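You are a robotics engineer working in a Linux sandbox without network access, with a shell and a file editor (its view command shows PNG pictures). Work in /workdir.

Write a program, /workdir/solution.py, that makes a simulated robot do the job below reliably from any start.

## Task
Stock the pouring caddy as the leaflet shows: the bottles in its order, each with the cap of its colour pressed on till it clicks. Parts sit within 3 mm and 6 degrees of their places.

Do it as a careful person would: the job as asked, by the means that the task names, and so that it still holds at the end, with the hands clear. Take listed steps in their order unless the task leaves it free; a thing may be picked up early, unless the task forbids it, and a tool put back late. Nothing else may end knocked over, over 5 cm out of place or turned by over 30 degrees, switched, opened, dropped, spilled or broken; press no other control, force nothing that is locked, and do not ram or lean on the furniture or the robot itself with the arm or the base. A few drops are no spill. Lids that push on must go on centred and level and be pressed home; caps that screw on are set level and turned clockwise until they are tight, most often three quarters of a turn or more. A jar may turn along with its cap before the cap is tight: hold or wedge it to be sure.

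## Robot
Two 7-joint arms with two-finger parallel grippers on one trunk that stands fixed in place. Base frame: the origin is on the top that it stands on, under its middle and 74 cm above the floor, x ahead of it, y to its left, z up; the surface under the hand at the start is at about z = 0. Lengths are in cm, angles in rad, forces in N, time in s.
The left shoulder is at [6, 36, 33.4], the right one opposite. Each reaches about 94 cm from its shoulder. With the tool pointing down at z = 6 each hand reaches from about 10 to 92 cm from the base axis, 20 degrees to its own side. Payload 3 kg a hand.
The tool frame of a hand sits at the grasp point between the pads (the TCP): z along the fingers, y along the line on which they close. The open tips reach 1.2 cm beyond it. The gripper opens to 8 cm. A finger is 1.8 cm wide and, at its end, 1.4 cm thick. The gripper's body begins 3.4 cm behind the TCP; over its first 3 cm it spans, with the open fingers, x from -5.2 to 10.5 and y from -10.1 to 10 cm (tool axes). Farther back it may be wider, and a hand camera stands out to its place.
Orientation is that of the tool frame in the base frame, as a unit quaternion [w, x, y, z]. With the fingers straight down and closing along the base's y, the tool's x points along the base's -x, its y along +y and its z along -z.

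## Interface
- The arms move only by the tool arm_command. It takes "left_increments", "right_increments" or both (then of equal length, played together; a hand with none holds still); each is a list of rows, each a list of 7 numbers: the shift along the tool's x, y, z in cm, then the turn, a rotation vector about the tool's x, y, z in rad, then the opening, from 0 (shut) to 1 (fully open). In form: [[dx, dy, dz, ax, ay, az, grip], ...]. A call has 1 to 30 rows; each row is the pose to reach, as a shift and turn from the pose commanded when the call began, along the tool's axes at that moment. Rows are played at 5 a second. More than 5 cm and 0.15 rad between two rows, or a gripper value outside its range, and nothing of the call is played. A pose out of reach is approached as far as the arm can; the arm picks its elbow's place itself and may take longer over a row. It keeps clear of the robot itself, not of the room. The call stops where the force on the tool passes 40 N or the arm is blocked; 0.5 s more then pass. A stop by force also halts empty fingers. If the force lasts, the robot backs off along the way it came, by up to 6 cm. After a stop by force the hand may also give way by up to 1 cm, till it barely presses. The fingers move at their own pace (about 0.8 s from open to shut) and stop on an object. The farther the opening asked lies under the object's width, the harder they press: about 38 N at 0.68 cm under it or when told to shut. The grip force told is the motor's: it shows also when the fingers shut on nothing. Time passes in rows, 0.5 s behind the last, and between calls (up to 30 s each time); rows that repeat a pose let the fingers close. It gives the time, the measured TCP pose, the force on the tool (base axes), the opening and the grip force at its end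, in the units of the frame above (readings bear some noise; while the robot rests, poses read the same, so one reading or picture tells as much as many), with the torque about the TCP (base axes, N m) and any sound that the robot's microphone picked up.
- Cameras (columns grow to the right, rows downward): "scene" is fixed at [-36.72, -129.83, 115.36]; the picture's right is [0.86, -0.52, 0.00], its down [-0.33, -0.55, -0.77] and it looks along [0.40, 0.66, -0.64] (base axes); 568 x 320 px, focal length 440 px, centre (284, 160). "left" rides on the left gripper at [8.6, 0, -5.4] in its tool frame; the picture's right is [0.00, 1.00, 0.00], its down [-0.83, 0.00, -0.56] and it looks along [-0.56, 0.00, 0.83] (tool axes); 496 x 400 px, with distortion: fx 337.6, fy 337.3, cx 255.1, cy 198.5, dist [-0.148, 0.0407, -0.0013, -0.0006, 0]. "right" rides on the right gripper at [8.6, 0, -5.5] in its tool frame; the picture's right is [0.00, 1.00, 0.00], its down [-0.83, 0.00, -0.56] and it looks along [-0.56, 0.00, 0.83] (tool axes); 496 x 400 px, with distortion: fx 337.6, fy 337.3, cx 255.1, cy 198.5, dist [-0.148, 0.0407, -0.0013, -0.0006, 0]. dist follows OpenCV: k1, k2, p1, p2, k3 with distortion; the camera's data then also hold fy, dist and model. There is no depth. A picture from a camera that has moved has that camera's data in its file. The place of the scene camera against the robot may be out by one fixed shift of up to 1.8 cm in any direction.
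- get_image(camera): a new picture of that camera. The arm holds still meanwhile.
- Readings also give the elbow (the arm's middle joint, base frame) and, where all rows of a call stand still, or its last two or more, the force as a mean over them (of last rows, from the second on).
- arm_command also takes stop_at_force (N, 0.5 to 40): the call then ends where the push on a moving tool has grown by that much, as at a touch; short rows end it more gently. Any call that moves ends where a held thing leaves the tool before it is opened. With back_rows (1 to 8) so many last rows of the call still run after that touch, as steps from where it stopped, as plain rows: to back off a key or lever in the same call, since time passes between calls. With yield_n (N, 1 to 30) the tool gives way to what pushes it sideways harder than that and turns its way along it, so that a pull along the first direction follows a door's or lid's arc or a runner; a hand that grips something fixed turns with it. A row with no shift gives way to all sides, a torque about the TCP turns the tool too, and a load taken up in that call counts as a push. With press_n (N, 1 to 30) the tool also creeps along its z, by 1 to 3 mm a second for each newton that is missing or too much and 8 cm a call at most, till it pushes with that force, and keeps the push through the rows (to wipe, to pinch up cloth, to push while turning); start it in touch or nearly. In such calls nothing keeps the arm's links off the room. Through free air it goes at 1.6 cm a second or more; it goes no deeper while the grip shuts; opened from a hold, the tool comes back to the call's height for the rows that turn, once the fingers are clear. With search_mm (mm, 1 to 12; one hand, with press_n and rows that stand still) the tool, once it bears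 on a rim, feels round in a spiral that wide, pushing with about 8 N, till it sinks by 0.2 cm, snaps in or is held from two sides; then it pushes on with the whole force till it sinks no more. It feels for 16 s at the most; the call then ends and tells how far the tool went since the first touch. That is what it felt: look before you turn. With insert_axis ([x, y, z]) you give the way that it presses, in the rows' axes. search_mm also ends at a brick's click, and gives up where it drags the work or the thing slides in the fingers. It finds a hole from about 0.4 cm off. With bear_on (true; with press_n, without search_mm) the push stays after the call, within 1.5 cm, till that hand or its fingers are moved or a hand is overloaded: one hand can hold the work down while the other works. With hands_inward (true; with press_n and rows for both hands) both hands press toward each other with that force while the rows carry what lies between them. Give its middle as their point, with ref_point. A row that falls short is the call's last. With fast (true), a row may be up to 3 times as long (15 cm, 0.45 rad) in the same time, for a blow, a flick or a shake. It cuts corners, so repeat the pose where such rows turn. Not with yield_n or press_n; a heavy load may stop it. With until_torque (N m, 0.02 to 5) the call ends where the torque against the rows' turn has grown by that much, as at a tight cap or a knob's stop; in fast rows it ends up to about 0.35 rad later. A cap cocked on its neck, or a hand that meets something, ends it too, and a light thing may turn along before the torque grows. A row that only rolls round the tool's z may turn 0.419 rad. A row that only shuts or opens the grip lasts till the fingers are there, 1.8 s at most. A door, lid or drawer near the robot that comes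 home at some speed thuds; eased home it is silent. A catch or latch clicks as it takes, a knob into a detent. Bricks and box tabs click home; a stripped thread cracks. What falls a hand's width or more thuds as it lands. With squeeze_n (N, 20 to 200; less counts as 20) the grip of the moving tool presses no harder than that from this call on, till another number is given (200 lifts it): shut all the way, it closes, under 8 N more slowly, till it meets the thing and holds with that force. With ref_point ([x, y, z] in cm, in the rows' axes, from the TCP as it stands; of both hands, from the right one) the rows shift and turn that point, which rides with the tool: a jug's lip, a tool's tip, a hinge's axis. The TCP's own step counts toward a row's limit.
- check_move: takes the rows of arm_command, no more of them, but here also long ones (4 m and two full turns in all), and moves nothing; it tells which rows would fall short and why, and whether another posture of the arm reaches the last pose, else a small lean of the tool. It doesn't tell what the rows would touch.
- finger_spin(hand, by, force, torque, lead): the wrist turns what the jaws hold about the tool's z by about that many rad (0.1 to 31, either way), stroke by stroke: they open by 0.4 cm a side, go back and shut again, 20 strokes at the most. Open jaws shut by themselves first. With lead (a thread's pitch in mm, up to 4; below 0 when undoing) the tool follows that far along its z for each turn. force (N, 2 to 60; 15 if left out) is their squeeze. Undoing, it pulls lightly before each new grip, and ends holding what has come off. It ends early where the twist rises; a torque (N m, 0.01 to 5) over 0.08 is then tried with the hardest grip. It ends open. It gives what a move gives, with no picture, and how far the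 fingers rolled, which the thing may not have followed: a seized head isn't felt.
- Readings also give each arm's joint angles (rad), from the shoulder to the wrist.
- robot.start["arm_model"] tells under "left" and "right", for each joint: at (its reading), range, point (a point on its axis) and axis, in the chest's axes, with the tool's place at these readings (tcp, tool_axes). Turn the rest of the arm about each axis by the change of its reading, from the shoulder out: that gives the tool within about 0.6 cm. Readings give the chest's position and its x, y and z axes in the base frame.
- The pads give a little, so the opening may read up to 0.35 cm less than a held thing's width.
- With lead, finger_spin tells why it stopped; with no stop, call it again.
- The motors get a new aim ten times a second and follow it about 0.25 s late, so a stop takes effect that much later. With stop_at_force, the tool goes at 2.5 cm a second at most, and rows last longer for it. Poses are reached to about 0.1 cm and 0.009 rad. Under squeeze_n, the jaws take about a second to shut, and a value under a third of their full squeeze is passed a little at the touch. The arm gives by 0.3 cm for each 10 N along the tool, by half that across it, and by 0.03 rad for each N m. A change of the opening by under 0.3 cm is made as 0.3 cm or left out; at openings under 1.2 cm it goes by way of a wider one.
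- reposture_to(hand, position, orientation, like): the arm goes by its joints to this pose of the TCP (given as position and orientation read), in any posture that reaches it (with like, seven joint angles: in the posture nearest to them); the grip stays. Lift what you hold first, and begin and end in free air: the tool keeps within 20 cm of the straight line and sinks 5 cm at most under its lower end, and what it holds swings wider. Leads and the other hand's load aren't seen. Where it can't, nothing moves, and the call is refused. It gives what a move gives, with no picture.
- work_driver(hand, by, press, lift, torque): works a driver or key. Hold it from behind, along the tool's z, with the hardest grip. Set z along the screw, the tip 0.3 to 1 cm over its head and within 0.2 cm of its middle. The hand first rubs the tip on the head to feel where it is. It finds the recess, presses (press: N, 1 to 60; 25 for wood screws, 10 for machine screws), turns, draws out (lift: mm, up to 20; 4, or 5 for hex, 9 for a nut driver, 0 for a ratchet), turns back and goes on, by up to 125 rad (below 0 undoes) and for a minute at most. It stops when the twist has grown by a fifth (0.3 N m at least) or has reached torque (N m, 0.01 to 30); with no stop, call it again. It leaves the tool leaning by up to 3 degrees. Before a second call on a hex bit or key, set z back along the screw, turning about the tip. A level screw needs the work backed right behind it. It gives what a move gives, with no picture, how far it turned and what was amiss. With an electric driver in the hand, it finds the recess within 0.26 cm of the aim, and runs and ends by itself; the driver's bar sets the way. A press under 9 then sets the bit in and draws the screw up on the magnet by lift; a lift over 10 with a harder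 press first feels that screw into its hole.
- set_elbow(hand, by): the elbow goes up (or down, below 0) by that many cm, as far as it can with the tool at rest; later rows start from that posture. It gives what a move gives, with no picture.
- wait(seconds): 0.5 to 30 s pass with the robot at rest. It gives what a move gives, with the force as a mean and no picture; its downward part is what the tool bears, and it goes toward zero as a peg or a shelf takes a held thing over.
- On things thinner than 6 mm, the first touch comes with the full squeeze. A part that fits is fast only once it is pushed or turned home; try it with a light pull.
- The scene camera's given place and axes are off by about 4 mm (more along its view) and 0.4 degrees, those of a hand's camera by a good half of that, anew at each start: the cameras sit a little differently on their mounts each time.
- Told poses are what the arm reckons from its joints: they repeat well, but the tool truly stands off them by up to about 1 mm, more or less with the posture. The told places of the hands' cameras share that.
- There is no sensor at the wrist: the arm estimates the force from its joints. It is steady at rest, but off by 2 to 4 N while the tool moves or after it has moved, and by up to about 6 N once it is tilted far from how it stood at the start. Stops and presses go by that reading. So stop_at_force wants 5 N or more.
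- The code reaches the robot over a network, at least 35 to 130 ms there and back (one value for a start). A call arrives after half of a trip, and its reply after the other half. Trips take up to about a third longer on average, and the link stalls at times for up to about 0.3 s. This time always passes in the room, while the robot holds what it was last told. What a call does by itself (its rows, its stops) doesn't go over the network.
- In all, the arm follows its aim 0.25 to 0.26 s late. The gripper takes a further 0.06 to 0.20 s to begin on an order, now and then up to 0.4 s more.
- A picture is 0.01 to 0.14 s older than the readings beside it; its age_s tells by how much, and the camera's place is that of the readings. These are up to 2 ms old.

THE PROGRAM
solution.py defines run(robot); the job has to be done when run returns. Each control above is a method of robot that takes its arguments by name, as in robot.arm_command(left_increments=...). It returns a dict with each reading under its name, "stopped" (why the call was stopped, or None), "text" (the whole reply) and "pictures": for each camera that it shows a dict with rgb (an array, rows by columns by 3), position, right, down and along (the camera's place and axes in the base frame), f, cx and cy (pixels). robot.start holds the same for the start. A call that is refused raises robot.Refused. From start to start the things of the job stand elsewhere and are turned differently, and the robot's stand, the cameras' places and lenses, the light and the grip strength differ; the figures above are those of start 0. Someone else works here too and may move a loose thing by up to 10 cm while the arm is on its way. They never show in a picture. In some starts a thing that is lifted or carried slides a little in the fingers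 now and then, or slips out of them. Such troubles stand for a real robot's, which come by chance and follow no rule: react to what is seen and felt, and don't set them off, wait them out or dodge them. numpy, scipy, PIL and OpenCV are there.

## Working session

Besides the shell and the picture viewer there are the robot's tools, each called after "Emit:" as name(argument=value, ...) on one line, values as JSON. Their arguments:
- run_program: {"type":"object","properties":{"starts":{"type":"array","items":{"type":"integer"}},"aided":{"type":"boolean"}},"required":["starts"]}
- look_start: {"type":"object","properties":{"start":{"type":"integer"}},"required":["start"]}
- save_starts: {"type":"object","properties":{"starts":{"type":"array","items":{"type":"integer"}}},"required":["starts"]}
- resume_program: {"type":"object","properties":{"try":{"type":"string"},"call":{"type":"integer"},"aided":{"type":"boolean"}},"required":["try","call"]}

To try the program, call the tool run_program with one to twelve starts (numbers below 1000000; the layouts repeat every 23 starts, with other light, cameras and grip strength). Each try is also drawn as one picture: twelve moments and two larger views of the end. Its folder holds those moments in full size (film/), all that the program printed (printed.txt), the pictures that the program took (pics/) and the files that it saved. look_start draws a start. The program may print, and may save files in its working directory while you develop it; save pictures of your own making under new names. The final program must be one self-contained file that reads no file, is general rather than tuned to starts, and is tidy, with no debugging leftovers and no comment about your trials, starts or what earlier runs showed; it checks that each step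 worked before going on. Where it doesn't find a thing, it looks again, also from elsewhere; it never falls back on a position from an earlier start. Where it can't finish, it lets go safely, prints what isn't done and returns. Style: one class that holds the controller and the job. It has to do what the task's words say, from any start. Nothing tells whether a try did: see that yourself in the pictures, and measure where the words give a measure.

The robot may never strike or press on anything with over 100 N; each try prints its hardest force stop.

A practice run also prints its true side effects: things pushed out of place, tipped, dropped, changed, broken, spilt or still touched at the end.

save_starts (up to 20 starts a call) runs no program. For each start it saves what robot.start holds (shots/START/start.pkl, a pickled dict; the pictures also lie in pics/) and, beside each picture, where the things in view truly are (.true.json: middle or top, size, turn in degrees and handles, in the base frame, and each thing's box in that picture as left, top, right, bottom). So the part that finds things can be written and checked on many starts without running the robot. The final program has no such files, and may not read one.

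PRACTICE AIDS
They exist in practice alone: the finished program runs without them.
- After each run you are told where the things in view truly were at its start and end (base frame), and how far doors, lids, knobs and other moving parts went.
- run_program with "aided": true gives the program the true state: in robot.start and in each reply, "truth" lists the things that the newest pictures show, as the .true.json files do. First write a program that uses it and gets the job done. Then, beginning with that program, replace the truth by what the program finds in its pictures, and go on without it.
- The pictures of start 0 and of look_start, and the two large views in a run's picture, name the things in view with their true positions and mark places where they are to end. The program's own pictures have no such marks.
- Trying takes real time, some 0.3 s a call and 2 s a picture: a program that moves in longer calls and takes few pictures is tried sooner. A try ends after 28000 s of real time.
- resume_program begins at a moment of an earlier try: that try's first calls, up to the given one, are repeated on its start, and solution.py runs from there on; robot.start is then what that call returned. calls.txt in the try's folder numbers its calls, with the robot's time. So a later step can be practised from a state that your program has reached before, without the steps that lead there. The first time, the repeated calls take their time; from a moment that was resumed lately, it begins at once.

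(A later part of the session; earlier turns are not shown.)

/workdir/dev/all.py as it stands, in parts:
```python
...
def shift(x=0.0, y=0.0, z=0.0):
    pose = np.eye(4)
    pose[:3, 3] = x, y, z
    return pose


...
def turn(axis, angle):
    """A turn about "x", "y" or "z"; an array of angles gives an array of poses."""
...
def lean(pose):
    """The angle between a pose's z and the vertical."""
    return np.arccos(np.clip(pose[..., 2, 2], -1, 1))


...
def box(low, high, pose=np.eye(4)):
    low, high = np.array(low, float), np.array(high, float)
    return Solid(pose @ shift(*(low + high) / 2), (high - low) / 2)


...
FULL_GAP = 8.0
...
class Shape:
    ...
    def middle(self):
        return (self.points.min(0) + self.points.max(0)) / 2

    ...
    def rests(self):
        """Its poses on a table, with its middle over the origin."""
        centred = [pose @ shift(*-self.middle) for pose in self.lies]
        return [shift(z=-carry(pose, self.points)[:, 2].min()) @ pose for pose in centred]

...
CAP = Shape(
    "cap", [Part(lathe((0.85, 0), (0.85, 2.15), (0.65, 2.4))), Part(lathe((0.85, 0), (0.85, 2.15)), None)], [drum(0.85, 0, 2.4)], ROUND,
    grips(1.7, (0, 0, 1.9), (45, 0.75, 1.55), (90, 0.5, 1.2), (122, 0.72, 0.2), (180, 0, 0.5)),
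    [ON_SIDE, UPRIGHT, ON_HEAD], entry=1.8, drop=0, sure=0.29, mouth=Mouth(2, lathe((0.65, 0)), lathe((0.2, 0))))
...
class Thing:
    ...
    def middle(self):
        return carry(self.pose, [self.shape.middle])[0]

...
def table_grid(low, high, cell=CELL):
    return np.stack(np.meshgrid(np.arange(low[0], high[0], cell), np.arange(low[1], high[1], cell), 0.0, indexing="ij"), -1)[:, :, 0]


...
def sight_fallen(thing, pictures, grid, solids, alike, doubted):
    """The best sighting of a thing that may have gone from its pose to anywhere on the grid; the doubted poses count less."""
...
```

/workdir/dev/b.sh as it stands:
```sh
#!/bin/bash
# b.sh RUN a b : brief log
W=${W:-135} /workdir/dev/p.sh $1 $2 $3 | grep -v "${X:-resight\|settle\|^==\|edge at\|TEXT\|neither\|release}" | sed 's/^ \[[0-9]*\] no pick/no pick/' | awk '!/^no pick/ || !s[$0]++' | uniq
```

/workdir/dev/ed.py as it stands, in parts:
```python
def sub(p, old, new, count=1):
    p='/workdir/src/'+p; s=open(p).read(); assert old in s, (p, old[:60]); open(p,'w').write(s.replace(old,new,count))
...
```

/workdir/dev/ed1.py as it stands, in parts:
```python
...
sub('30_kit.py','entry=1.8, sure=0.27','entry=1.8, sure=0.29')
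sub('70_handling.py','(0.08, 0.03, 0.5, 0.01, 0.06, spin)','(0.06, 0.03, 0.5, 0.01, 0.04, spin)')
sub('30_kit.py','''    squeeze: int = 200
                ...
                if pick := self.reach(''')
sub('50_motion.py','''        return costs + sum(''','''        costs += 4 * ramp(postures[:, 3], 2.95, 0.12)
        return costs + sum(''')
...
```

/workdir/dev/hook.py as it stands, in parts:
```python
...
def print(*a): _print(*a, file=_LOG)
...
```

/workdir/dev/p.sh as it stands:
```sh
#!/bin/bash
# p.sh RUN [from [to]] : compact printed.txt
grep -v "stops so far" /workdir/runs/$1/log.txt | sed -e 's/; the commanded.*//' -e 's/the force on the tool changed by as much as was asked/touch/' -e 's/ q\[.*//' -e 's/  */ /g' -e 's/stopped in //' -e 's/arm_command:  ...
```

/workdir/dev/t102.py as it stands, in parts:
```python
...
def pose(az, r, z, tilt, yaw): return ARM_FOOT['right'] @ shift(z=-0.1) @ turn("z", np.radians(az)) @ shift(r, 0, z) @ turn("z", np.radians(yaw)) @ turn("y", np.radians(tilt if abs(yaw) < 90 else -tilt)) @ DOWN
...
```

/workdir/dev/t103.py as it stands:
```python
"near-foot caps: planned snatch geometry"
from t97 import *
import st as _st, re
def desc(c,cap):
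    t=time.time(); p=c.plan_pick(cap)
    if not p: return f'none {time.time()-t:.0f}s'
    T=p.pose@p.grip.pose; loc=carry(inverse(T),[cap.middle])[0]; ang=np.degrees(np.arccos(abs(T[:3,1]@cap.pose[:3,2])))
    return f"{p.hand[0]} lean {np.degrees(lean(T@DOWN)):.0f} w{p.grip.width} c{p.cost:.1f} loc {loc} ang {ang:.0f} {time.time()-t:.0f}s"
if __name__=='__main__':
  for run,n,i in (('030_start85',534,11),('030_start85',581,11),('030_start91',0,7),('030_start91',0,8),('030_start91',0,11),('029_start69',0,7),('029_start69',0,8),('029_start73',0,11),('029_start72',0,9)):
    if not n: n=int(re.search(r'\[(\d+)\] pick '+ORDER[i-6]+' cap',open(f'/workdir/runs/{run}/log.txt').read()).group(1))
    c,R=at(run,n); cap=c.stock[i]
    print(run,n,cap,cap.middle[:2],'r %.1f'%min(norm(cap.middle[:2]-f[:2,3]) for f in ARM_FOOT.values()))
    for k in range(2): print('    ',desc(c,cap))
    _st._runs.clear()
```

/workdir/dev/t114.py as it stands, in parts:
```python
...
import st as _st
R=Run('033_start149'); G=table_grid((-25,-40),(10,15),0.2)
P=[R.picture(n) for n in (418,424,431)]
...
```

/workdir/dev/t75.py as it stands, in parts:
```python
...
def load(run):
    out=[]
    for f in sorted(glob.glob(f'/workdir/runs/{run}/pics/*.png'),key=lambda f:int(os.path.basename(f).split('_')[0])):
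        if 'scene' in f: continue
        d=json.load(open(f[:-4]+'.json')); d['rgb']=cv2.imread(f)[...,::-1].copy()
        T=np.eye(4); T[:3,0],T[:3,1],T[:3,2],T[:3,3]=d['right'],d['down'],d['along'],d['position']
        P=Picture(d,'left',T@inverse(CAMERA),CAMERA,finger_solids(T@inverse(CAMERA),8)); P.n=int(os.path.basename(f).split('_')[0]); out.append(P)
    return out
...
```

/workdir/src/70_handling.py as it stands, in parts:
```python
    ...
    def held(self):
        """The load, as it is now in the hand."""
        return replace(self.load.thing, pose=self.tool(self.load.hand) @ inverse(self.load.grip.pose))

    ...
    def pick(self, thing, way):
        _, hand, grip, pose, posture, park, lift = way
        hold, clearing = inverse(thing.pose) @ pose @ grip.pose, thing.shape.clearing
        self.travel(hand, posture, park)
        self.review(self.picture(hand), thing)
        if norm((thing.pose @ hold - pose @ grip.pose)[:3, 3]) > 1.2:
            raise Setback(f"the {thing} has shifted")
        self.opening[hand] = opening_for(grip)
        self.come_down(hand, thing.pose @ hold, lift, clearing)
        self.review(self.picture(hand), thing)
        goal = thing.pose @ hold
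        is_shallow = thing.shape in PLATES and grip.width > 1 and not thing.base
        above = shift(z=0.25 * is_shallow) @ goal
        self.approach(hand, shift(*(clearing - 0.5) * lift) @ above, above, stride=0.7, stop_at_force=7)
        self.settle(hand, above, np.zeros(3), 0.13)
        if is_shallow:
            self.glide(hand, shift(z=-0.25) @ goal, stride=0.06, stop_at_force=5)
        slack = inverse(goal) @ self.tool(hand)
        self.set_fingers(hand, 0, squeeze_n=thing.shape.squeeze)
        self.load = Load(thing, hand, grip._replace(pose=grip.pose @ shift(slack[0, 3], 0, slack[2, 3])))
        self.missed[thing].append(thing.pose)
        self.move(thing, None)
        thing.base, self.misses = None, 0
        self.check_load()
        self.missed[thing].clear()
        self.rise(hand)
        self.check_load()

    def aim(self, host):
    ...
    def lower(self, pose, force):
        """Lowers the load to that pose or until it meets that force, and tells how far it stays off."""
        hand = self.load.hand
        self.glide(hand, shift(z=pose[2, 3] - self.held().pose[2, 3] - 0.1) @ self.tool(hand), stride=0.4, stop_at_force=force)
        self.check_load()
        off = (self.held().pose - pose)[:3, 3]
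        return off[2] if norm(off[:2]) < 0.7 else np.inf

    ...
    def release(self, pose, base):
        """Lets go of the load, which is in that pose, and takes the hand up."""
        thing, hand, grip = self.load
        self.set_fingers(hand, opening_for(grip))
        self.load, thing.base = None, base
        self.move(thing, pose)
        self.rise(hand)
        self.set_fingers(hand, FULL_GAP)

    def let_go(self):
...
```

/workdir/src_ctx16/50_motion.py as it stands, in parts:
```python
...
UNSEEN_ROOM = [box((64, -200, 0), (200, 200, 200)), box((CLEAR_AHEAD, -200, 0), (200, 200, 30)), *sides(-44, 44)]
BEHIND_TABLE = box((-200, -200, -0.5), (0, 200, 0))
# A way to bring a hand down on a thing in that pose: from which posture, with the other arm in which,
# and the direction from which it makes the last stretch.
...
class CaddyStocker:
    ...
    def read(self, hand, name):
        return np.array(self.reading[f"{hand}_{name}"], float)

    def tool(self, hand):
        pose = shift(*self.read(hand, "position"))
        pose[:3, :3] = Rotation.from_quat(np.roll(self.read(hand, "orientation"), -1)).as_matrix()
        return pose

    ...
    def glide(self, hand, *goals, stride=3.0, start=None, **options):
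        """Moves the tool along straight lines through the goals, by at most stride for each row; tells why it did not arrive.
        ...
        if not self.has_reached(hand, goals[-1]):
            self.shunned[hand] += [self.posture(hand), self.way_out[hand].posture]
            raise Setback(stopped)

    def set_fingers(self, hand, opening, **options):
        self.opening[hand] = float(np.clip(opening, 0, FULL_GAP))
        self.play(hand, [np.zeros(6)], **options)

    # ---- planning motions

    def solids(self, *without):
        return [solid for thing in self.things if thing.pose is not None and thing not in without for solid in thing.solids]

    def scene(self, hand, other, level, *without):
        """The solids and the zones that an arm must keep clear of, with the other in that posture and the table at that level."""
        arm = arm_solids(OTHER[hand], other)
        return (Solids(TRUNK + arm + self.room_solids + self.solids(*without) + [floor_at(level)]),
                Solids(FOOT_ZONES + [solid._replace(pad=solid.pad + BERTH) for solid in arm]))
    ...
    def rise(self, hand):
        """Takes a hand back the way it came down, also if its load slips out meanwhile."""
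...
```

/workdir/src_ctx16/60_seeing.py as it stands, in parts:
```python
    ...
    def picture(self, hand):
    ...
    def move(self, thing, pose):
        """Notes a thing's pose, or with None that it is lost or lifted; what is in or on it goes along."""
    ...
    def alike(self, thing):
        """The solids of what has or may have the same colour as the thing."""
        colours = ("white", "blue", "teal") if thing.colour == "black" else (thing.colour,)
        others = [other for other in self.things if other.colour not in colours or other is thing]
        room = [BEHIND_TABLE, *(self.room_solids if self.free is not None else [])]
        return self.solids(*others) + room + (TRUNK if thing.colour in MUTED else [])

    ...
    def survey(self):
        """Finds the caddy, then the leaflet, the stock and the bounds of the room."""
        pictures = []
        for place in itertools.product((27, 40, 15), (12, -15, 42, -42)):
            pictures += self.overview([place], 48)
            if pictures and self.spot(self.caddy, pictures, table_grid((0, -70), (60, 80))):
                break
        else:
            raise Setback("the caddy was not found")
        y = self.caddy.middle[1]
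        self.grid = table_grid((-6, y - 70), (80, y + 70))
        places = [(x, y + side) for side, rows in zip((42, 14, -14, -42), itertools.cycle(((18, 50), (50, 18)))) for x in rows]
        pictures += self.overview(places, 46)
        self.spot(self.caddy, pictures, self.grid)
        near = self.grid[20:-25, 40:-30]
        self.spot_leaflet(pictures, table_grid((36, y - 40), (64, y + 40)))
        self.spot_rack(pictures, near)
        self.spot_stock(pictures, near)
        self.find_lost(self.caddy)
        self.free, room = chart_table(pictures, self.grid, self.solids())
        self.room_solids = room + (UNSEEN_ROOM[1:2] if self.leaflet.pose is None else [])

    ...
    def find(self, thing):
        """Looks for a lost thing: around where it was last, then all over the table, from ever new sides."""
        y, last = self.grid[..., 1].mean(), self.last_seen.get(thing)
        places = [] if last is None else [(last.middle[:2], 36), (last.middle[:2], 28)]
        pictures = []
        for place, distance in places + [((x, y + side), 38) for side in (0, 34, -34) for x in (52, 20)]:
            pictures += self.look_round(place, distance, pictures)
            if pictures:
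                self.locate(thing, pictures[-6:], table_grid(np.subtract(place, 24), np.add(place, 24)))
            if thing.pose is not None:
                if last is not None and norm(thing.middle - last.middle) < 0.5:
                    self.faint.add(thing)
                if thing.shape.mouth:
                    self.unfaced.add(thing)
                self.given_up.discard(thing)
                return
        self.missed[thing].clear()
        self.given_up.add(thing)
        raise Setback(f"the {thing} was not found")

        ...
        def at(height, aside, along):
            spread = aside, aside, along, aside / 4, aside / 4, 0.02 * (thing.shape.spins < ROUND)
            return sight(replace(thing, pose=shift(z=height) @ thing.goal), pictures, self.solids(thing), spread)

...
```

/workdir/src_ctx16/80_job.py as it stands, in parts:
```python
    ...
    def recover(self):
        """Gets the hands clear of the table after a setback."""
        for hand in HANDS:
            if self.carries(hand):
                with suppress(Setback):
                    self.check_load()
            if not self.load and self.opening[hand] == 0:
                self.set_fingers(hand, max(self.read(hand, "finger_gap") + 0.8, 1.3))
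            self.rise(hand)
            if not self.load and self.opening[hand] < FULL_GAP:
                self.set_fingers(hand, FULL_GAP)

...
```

```bash
cd /workdir/dev; cat > /tmp/e.py <<'E'
from ed import *
sub('50_motion.py','''BEHIND_TABLE = box((-200, -200, -0.5), (0, 200, 0))
''','''TABLE_BACK = -6
BEHIND_TABLE = box((-200, -200, -0.5), (TABLE_BACK, 200, 0))
''')
sub('60_seeing.py','table_grid((-6, y - 70), (80, y + 70))','table_grid((TABLE_BACK, y - 70), (80, y + 70))')
sub('60_seeing.py','for x in (52, 20)]','for x in (52, 18)]')
sub('50_motion.py','''    # ---- planning motions
''','''    def open_hand(self, hand):
        """Opens the fingers all the way; if a hollow thing hangs on them and stops them, they shut once to shed it."""
        self.set_fingers(hand, FULL_GAP)
        if self.read(hand, "finger_gap") < FULL_GAP - 1:
            self.set_fingers(hand, 0)
            self.set_fingers(hand, FULL_GAP)

    # ---- planning motions
''')
sub('70_handling.py','''        self.rise(hand)
        self.set_fingers(hand, FULL_GAP)
''','''        self.rise(hand)
        self.open_hand(hand)
''')
sub('80_job.py','''            if not self.load and self.opening[hand] == 0:
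''','''            if not self.load and self.opening[hand] == 0 and self.read(hand, "finger_gap") > 0.03:
''')
sub('80_job.py','''                self.set_fingers(hand, FULL_GAP)
''','''                self.open_hand(hand)
''')
sub('70_handling.py','''        """Lowers the load to that pose or until it meets that force, and tells how far it stays off."""
        hand = self.load.hand
        self.glide(hand, shift(z=pose[2, 3] - self.held().pose[2, 3] - 0.1) @ self.tool(hand), stride=0.4, stop_at_force=force)
''','''        """Lowers the load, gently at the end, to that pose or until it meets that force, and tells how far it stays off."""
        hand, height = self.load.hand, (self.held().pose - pose)[2, 3]
        self.glide(hand, *(shift(z=min(level - height, 0)) @ self.tool(hand) for level in (0.25, 0.07, -0.1)), stride=0.4, stop_at_force=force)
''')
E
PYTHONPATH=.:$PYTHONPATH python3 /tmp/e.py; cd ..; python3 dev/build.py dev; head -20 dev/lib.py; cd dev; cat > t115.py <<'E'
"149: find and pick the cap at the back edge; synthetic ones there"
from t103 import *
c,R=at('033_start149',427); cap=c.stock[9]
for ns in ((418,424,427),(418,424,427,431,436,439)):
    c.move(cap,None); c.last_seen[cap]=replace(cap,pose=R.notes[409]['things'][12][0]); t=time.time()
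    G=table_grid(c.last_seen[cap].middle[:2]-24,c.last_seen[cap].middle[:2]+24)
    f=sight_fallen(c.last_seen[cap],[R.picture(n) for n in ns],G,c.solids(),c.alike(cap),[]); cap.pose=f.pose
    print(round(f.score,2),cap.middle,np.degrees(lean(f.pose)))
print(desc(c,cap))
rng=np.random.default_rng(1)
for x,y in ((-4,-8),(-4,-18),(-4,-22),(-1,-22),(-4,8),(-4,14),(-2,20),(-4,-52),(-4,-58),(-4,55)):
    cap.pose=shift(x,y)@turn('z',rng.uniform(0,6.3))@CAP.rests[0]; print((x,y),desc(c,cap))
E
export OMP_NUM_THREADS=1; python3 t115.py
```

```text
2348 lines
import sys,glob; sys.path.insert(0,'/workdir/dev')
from data import *
exec(compile(''.join(open(_f).read() for _f in sorted(glob.glob('/workdir/src/[0-9]*.py'))),'/workdir/dev/all.py','exec')); open('/workdir/dev/all.py','w').write(''.join(open(_f).read() for _f in sorted(glob.glob('/workdir/src/[0-9]*.py'))))
np.set_printoptions(precision=2,suppress=True,linewidth=220)
KINDS={'pouring caddy':(CADDY,'brown',0),'split cup':(SPLIT_CUP,'white',90),'cup divider':(DIVIDER,'teal',90),'paint stirrer':(STIRRER,'table',0),'measuring cup':(MEASURING_CUP,'sky',0),'flower strainer':(STRAINER,'pink',0),'small black canvas':(CANVAS,'black',0)}
def true_thing(t):
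    n=t['name']
    if n.endswith('paint bottle'): sh,c,a=BOTTLE,n.split()[0],0
    elif n.endswith('spout cap'): sh,c,a=CAP,n.split()[0],0
    elif n in KINDS: sh,c,a=KINDS[n]
    else: return None
    return Thing(sh,c,shift(*t['centre'])@turn('z',np.radians(t['yaw']+a))@turn('y',-np.radians(t['tilt']) if t['tilt']>20 else 0)@shift(*-sh.middle))
def true_things(s): return [t for t in map(true_thing,truth(s)) if t]
def tool_of(rd,h):
    T=shift(*rd[h+'_position']); T[:3,:3]=Rotation.from_quat(np.roll(rd[h+'_orientation'],-1)).as_matrix(); return T
def pictures_of(log,mounts=None):
    out=[]
    for i,c,p,rd,_ in pics(log):
        if c=='scene': continue
        T=tool_of(rd,c); o=OTHER[c]
0.72 [ -3.61 -13.42   0.85] 90.00000000000026
0.73 [ -3.64 -13.48   0.85] 90.00000000000055
r lean 45 w1.7 c7.3 loc [-0.28  0.    0.78] ang 90 1s
(-4, -8) l lean 45 w2.8 c13.3 loc [-0.38 -0.    0.57] ang 7 3s
(-4, -18) r lean 45 w1.7 c5.4 loc [-0.28  0.    0.78] ang 90 0s
(-4, -22) r lean 53 w2.8 c9.9 loc [-0.6   0.    0.27] ang 4 3s
(-1, -22) r lean 38 w2.8 c14.7 loc [-0.27  0.    0.64] ang 61 11s
(-4, 8) l lean 32 w1.7 c9.0 loc [-0.47 -0.    1.14] ang 90 2s
(-4, 14) l lean 32 w1.7 c12.9 loc [0.47 0.   1.14] ang 90 3s
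(-2, 20) l lean 46 w2.8 c12.2 loc [-0.38  0.    0.72] ang 80 6s
(-4, -52) r lean 50 w2.8 c8.8 loc [-0.51 -0.    0.52] ang 0 2s
(-4, -58) r lean 32 w1.7 c4.6 loc [0.47 0.   1.14] ang 90 1s
(-4, 55) l lean 45 w1.7 c8.7 loc [-0.28 -0.    0.78] ang 90 0s
```

```bash
cd /workdir; sed -n 120,210p dev/hook.py | grep -n "def work" -A32 | head -60; python3 dev/build.py dev only=12 resume=033_start145:709
```

```text
69:    def work(self):
70-        global PASSES
71-        if _ONLY is not None: PASSES = 1
72-        super().work()
73-
74-
75-def run(robot):
76-    r = _Recorder(robot, _FIRST)
77-    c = _Dev(r)
78-    try:
79-        c.work()
80-    except Exception:
81-        _tb.print_exc(file=_LOG); _tb.print_exc(file=__import__("sys").stdout)
82-    _print("not done:", [str(t) for t in c.stock if t not in c.done])
83-    _print(f"END calls {r.n} t={c.reading['clock']:.0f} real={_time.time() - c.t0:.0f} cpu={_time.process_time():.0f}")
84-    _pickle.dump(dict(log=r.log, first=r.first, notes=c.notes, states=c.states), open("rec.pkl", "wb"))
85-
86-
resume_program call = 707
2349 lines
```

Emit:
resume_program(try="033_start145", call=707, aided=true)

```text
start 145: the program ran to its end; ended at 1498 s after 201 calls; force stops 0; side effects: none; picture: runs/034_start145/film.png
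truly, at the start (base frame, cm): pouring caddy middle [29.0, 14.2, 2.1], turned -92.0 degrees; red paint bottle middle [31.8, 37.8, 4.9], turned 86.0 degrees; orange paint bottle middle [24.9, 53.4, 4.9], turned -63.0 degrees; yellow paint bottle middle [49.5, 35.8, 4.9], turned 63.0 degrees; green paint bottle middle [7.3, 20.8, 4.9], turned 156.0 degrees; blue paint bottle middle [41.3, 36.6, 4.9], turned 19.0 degrees; purple paint bottle middle [36.3, 49.3, 4.9], turned 45.0 degrees; split cup middle [25.7, -11.4, 2.5], turned -119.0 degrees; cup divider middle [45.5, 24.2, 3.8], turned -87.0 degrees; paint stirrer middle [45.9, 14.4, 6.3], turned 3.0 degrees; cup divider middle [45.7, 19.2, 3.8], turned -87.0 degrees; paint stirrer middle [46.2, 9.4, 6.3], turned 3.0 degrees; measuring cup middle [34.9, -21.5, 2.4], turned -63.0 degrees; flower strainer middle [54.4, -9.9, 2.7], turned 79.0 degrees; small black canvas middle [42.6, -0.1, 0.9], turned 90.0 degrees; red spout cap middle [50.1, -4.3, 0.9], turned -15.0 degrees
truly, at the end (base frame, cm): pouring caddy middle [28.8, 14.3, 2.1], turned -92.0 degrees; red paint bottle middle [33.3, 22.4, 6.0], turned 99.0 degrees; orange paint bottle middle [32.7, 6.2, 6.0], turned 169.0 degrees; yellow paint bottle middle [33.2, 16.9, 6.0], turned 33.0 degrees; green paint bottle middle [33.4, 27.7, 6.0], turned 146.0 degrees; blue paint bottle middle [32.7, 0.7, 6.0], turned -28.0 degrees; purple paint bottle middle [33.0, 11.5, 6.0], turned -2.0 degrees; split cup middle [25.8, 26.3, 3.6], turned -92.0 degrees; cup divider middle [45.5, 24.2, 3.8], turned -87.0 degrees; paint stirrer middle [45.9, 14.4, 6.3], turned 3.0 degrees; cup divider middle [45.7, 19.2, 3.8], turned -87.0 degrees; paint stirrer middle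 [46.2, 9.4, 6.3], turned 3.0 degrees; measuring cup middle [38.0, 64.3, 2.4], turned 28.0 degrees; flower strainer middle [54.4, -9.9, 2.7], turned 79.0 degrees; small black canvas middle [42.6, -0.1, 0.9], turned 90.0 degrees; red spout cap middle [33.3, 22.4, 10.3], turned -26.0 degrees
not done: ['teal divider', 'teal divider', 'black canvas', 'pink strainer', 'sky measuring cup', 'birch stirrer', 'birch stirrer']
END calls 908 t=1498 real=1018 cpu=118
```

```bash
cd /workdir; X='^==\|resight\|settle' W=170 bash dev/b.sh 034_start145 700 910 | head -50; python3 dev/build.py dev only=9 resume=033_start149:412
```

```text
no pick for white split cup [20.7 -34.15 2.5 ]
 [707] drag white split cup [20.7 -34.15 2.5 ] left lean 24 pull [0.21 8.49 0. ] from [21.14 -33.93 6.69]
white split cup: the white split cup is no longer where it was
 [729] locate white split cup [0. 0.61] [20.61 -33.77 3.9 ] lean 90 level True base None white split cup err [0.01 0.03 0. ] tilt 90 cpu 9
 [735] face white split cup [0. 0. 0. -0.24 0. 0. 0.28 0. ] lean 90 -> 90 white split cup err [-0.02 0.04 0. ] tilt 90
no pick for white split cup [20.58 -33.76 3.9 ]
 [735] drag white split cup [20.58 -33.76 3.9 ] left lean 33 pull [1.05 8.17 0. ] from [21.05 -33.3 9.6 ]
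 [741] STOP row 7 (left hand): touch
 [742] dragged to [22.17 -25.17 9.11] F [0. -0.8 -0.3]
white split cup: the white split cup had to be dragged free
 [755] locate white split cup [0. 0.6] [21.14 -29.35 2.5 ] lean 0 level True base None white split cup err [0.04 0.05 0. ] tilt 90 cpu 9
 [758] face white split cup [-0.27 0.26 0. 0. ] lean 0 -> 90 white split cup err [-0.02 0.1 0. ] tilt 90
no pick for white split cup [21.08 -29.3 2.5 ]
 [758] drag white split cup [21.08 -29.3 2.5 ] left lean 0 pull [0.81 8.52 0. ] from [21.07 -29.29 6.5 ]
 [764] STOP row 8 (left hand): touch
 [765] dragged to [21.96 -20.84 6.22] F [0.8 -2.1 4.1]
white split cup: the white split cup had to be dragged free
 [779] locate white split cup [0. 0.54] [21.95 -20.99 2.5 ] lean 0 level True base None white split cup err [-0.05 0.01 0. ] tilt 90 cpu 9
 [782] face white split cup [-0.24 0.26 0. 0. ] lean 0 -> 90 white split cup err [-0.07 0.08 0. ] tilt 90
no pick for white split cup [21.93 -20.92 2.5 ]
 [782] pick white split cup [21.93 -20.92 2.5 ] left lean 50 w0.3 cost 4.8
 [782] pick sky measuring cup [34.91 -21.46 2.4 ] left lean 0 w3.8 cost 1.3
 [791] put stopover [38. 64.19 0. ] cost 2.8
 [795] aim [0.45 0.46 0.47] gap 3.70 dgrip [-0.01 0. -0.01] [-0.24 -0.86 -0. ] dhost None sky measuring cup err [0.02 -0.11 0.06] tilt 1 
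 [798] aim [0.4 0.49 0.49] gap 3.70 dgrip [-0. 0. 0.] [-0.22 -0.04 -0. ] dhost None sky measuring cup err [0.05 -0.07 0.02] tilt 1 
 [800] STOP row 6 (left hand): touch
 [800] release at [12.27 46.32 -1.08] F [-0.8 -1. -1.1]
 [803] pick white split cup [21.82 -20.87 2.5 ] left lean 50 w0.3 cost 4.4
 [813] put stopover [38. -11.81 0. ] cost 6.0
 [815] STOP reposture_to: stopped (left hand): the held thing left the tool
 [815] HEARD thud
white split cup: stopped (left hand): the held thing left the tool
 [826] locate white split cup [0. 0.47] [38.3 -10.81 2.5 ] lean 0 level True base None white split cup err [-0. 0.09 0. ] tilt 0 cpu 9
 [829] face white split cup [0.4 0. 0. 0. ] lean 0 -> 0 white split cup err [0.11 0.03 0. ] tilt 0
 [829] pick white split cup [38.41 -10.87 2.5 ] right lean 0 w0.3 cost 1.5
 [842] STOP row 11 (right hand): the held thing left the tool
 [842] HEARD thud
white split cup: the white split cup is not in the fingers
 [859] locate white split cup [0. 0.65] [38.27 -10.9 2.5 ] lean 0 level True base None white split cup err [-0.03 0.1 0. ] tilt 0 cpu 8
 [862] face white split cup [0.48 0. 0. -0.25] lean 0 -> 0 white split cup err [-0.05 0.08 0. ] tilt 0
 [862] pick white split cup [38.25 -10.92 2.5 ] right lean 0 w0.3 cost 4.5
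 [875] put seat [25.81 26.27 1.1 ] cost 4.3
 [879] aim [0.36 0.38 0.38] gap 0.23 dgrip [-0.02 -0. -0.02] [-0.15 0.01 -0.12] dhost [-0.03 0.04 0. ] white split cup err [0.1 -0.01 0.02] tilt 0 brown caddy err [-0.01 
 [882] aim [0.33 0.33 0.33] gap 0.23 dgrip [-0. 0. -0.01] [-0.15 -0.16 -0.24] dhost [-0.04 -0.03 0. ] white split cup err [0.06 0.05 0.01] tilt 0 brown caddy err [-0.04 0
 [886] edge at [-0.26 -0.31 0.17] [-4.9 7.7 0.1] lag [0.01 -0.01 -0.11] F [-0.21 -2.91 2.2 ]
 [887] edge at [-0.06 0.13 0.31] [-5.3 8.4 -0.1] lag [-0.29 -0.08 0.04] F [-3.89 -3.72 -0.3 ]
 [888] edge at [-0.06 -0.01 -0.96] [0.3 -0.2 -0. ] lag [-0.04 0.02 -0.08] F [0.77 0.92 1.2 ]
 [889] release at [0.09 0.03 0.03] F [-0.9 -2.7 2.8]
 [894] seated white split cup True [0.39 0.38 0.07] [0.1 0.04 0.03 0.09 -0.01 -0.41] white split cup err [-0.16 -0.02 0. ] tilt 0
 [904] seated green bottle True [0.31 0.25 0.17] [0.02 -0.1 0.02 -0.55 0. 0. ] 
resume_program call = 412
2349 lines
```

Emit:
resume_program(try="033_start149", call=412, aided=true)

```text
start 149: the program ran to its end; ended at 800 s after 97 calls; force stops 1, the hardest at 40 N; side effects: none; picture: runs/035_start149/film.png
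truly, at the start (base frame, cm): pouring caddy middle [30.8, -6.4, 2.1], turned -94.0 degrees; red paint bottle middle [35.7, 32.4, 4.9], turned 73.0 degrees; orange paint bottle middle [20.3, 25.8, 4.9], turned 125.0 degrees; yellow paint bottle middle [42.4, 33.4, 4.9], turned -8.0 degrees; green paint bottle middle [32.0, 41.1, 4.9], turned 155.0 degrees; blue paint bottle middle [16.6, 12.1, 4.9], turned 180.0 degrees; purple paint bottle middle [31.3, 25.8, 4.9], turned 51.0 degrees; split cup middle [53.5, -32.5, 2.5], turned 103.0 degrees; cup divider middle [48.9, 6.5, 3.8], turned -100.0 degrees; paint stirrer middle [47.2, -3.1, 6.3], turned -10.0 degrees; cup divider middle [48.1, 1.6, 3.8], turned -100.0 degrees; paint stirrer middle [46.3, -8.0, 6.3], turned -10.0 degrees; measuring cup middle [23.5, -35.9, 2.4], turned -24.0 degrees; flower strainer middle [35.2, -30.8, 2.7], turned 120.0 degrees; small black canvas middle [46.0, -22.1, 0.9], turned -124.0 degrees; red spout cap middle [15.0, -3.8, 0.9], turned 60.0 degrees
truly, at the end (base frame, cm): pouring caddy middle [30.8, -6.4, 2.1], turned -94.0 degrees; red paint bottle middle [35.6, 1.4, 6.0], turned 98.0 degrees; orange paint bottle middle [34.5, -14.8, 6.0], turned 136.0 degrees; yellow paint bottle middle [35.2, -4.0, 6.0], turned 48.0 degrees; green paint bottle middle [35.8, 6.7, 6.0], turned 137.0 degrees; blue paint bottle middle [34.2, -20.3, 6.0], turned 142.0 degrees; purple paint bottle middle [34.8, -9.5, 6.0], turned -13.0 degrees; split cup middle [53.5, -32.5, 2.5], turned 103.0 degrees; cup divider middle [48.9, 6.5, 3.8], turned -100.0 degrees; paint stirrer middle [47.2, -3.1, 6.3], turned -10.0 degrees; cup divider middle [48.1, 1.6, 3.8], turned -100.0 degrees; measuring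 cup middle [23.5, -35.9, 2.4], turned -24.0 degrees; flower strainer middle [35.2, -30.8, 2.7], turned 120.0 degrees; small black canvas middle [46.0, -22.1, 0.9], turned -124.0 degrees; red spout cap middle [35.6, 1.4, 10.3], turned -42.0 degrees; orange spout cap middle [45.8, -33.6, 0.9], turned -167.0 degrees
not done: ['orange cap', 'blue cap', 'white split cup', 'teal divider', 'teal divider', 'black canvas', 'pink strainer', 'sky measuring cup', 'birch stirrer', 'birch stirrer']
END calls 509 t=800 real=618 cpu=25
```

```bash
cd /workdir; python3 dev/build.py final; python3 dev/lint.py solution.py; wc solution.py; cp -r src src_ctx17; cp solution.py dev/final_ctx17.py; ls runs | tail -30
```

```text
2141 lines
unknown attrs {'FAR'}
  2140  14699 119306 solution.py
030_start83
030_start84
030_start85
030_start86
030_start87
030_start88
030_start89
030_start90
030_start91
031_start85
032_start108
032_start114
032_start131
032_start137
032_start92
032_start96
033_start139
033_start140
033_start141
033_start143
033_start144
033_start145
033_start146
033_start147
033_start148
033_start149
033_start150
033_start151
034_start145
035_start149
```

```bash
cd /workdir; python3 dev/build.py dev; wc -l solution.py; tail -30 solution.py
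```

```text
2348 lines
2347 solution.py
    def survey(self):
        if _STATE: return self.restore(_STATE)
        super().survey()
        print("survey: missing", [str(t) for t in self.things if t.pose is None], "caddy", self.caddy.middle)

    def put_in(self, thing):
        i = self.stock.index(thing)
        if thing in self.done or _STATE and i + 3 < _STATE["thing"]: return
        if _ONLY is None or i in _ONLY: super().put_in(thing)

    def work(self):
        global PASSES
        if _ONLY is not None: PASSES = 1
        super().work()


def run(robot):
    r = _Recorder(robot, _FIRST)
    c = _Dev(r)
    try:
        c.work()
    except Exception:
        _tb.print_exc(file=_LOG); _tb.print_exc(file=__import__("sys").stdout)
    _print("not done:", [str(t) for t in c.stock if t not in c.done])
    _print(f"END calls {r.n} t={c.reading['clock']:.0f} real={_time.time() - c.t0:.0f} cpu={_time.process_time():.0f}")
    _pickle.dump(dict(log=r.log, first=r.first, notes=c.notes, states=c.states), open("rec.pkl", "wb"))


_ONLY = None
_FIRST, _STATE = 0, None
```

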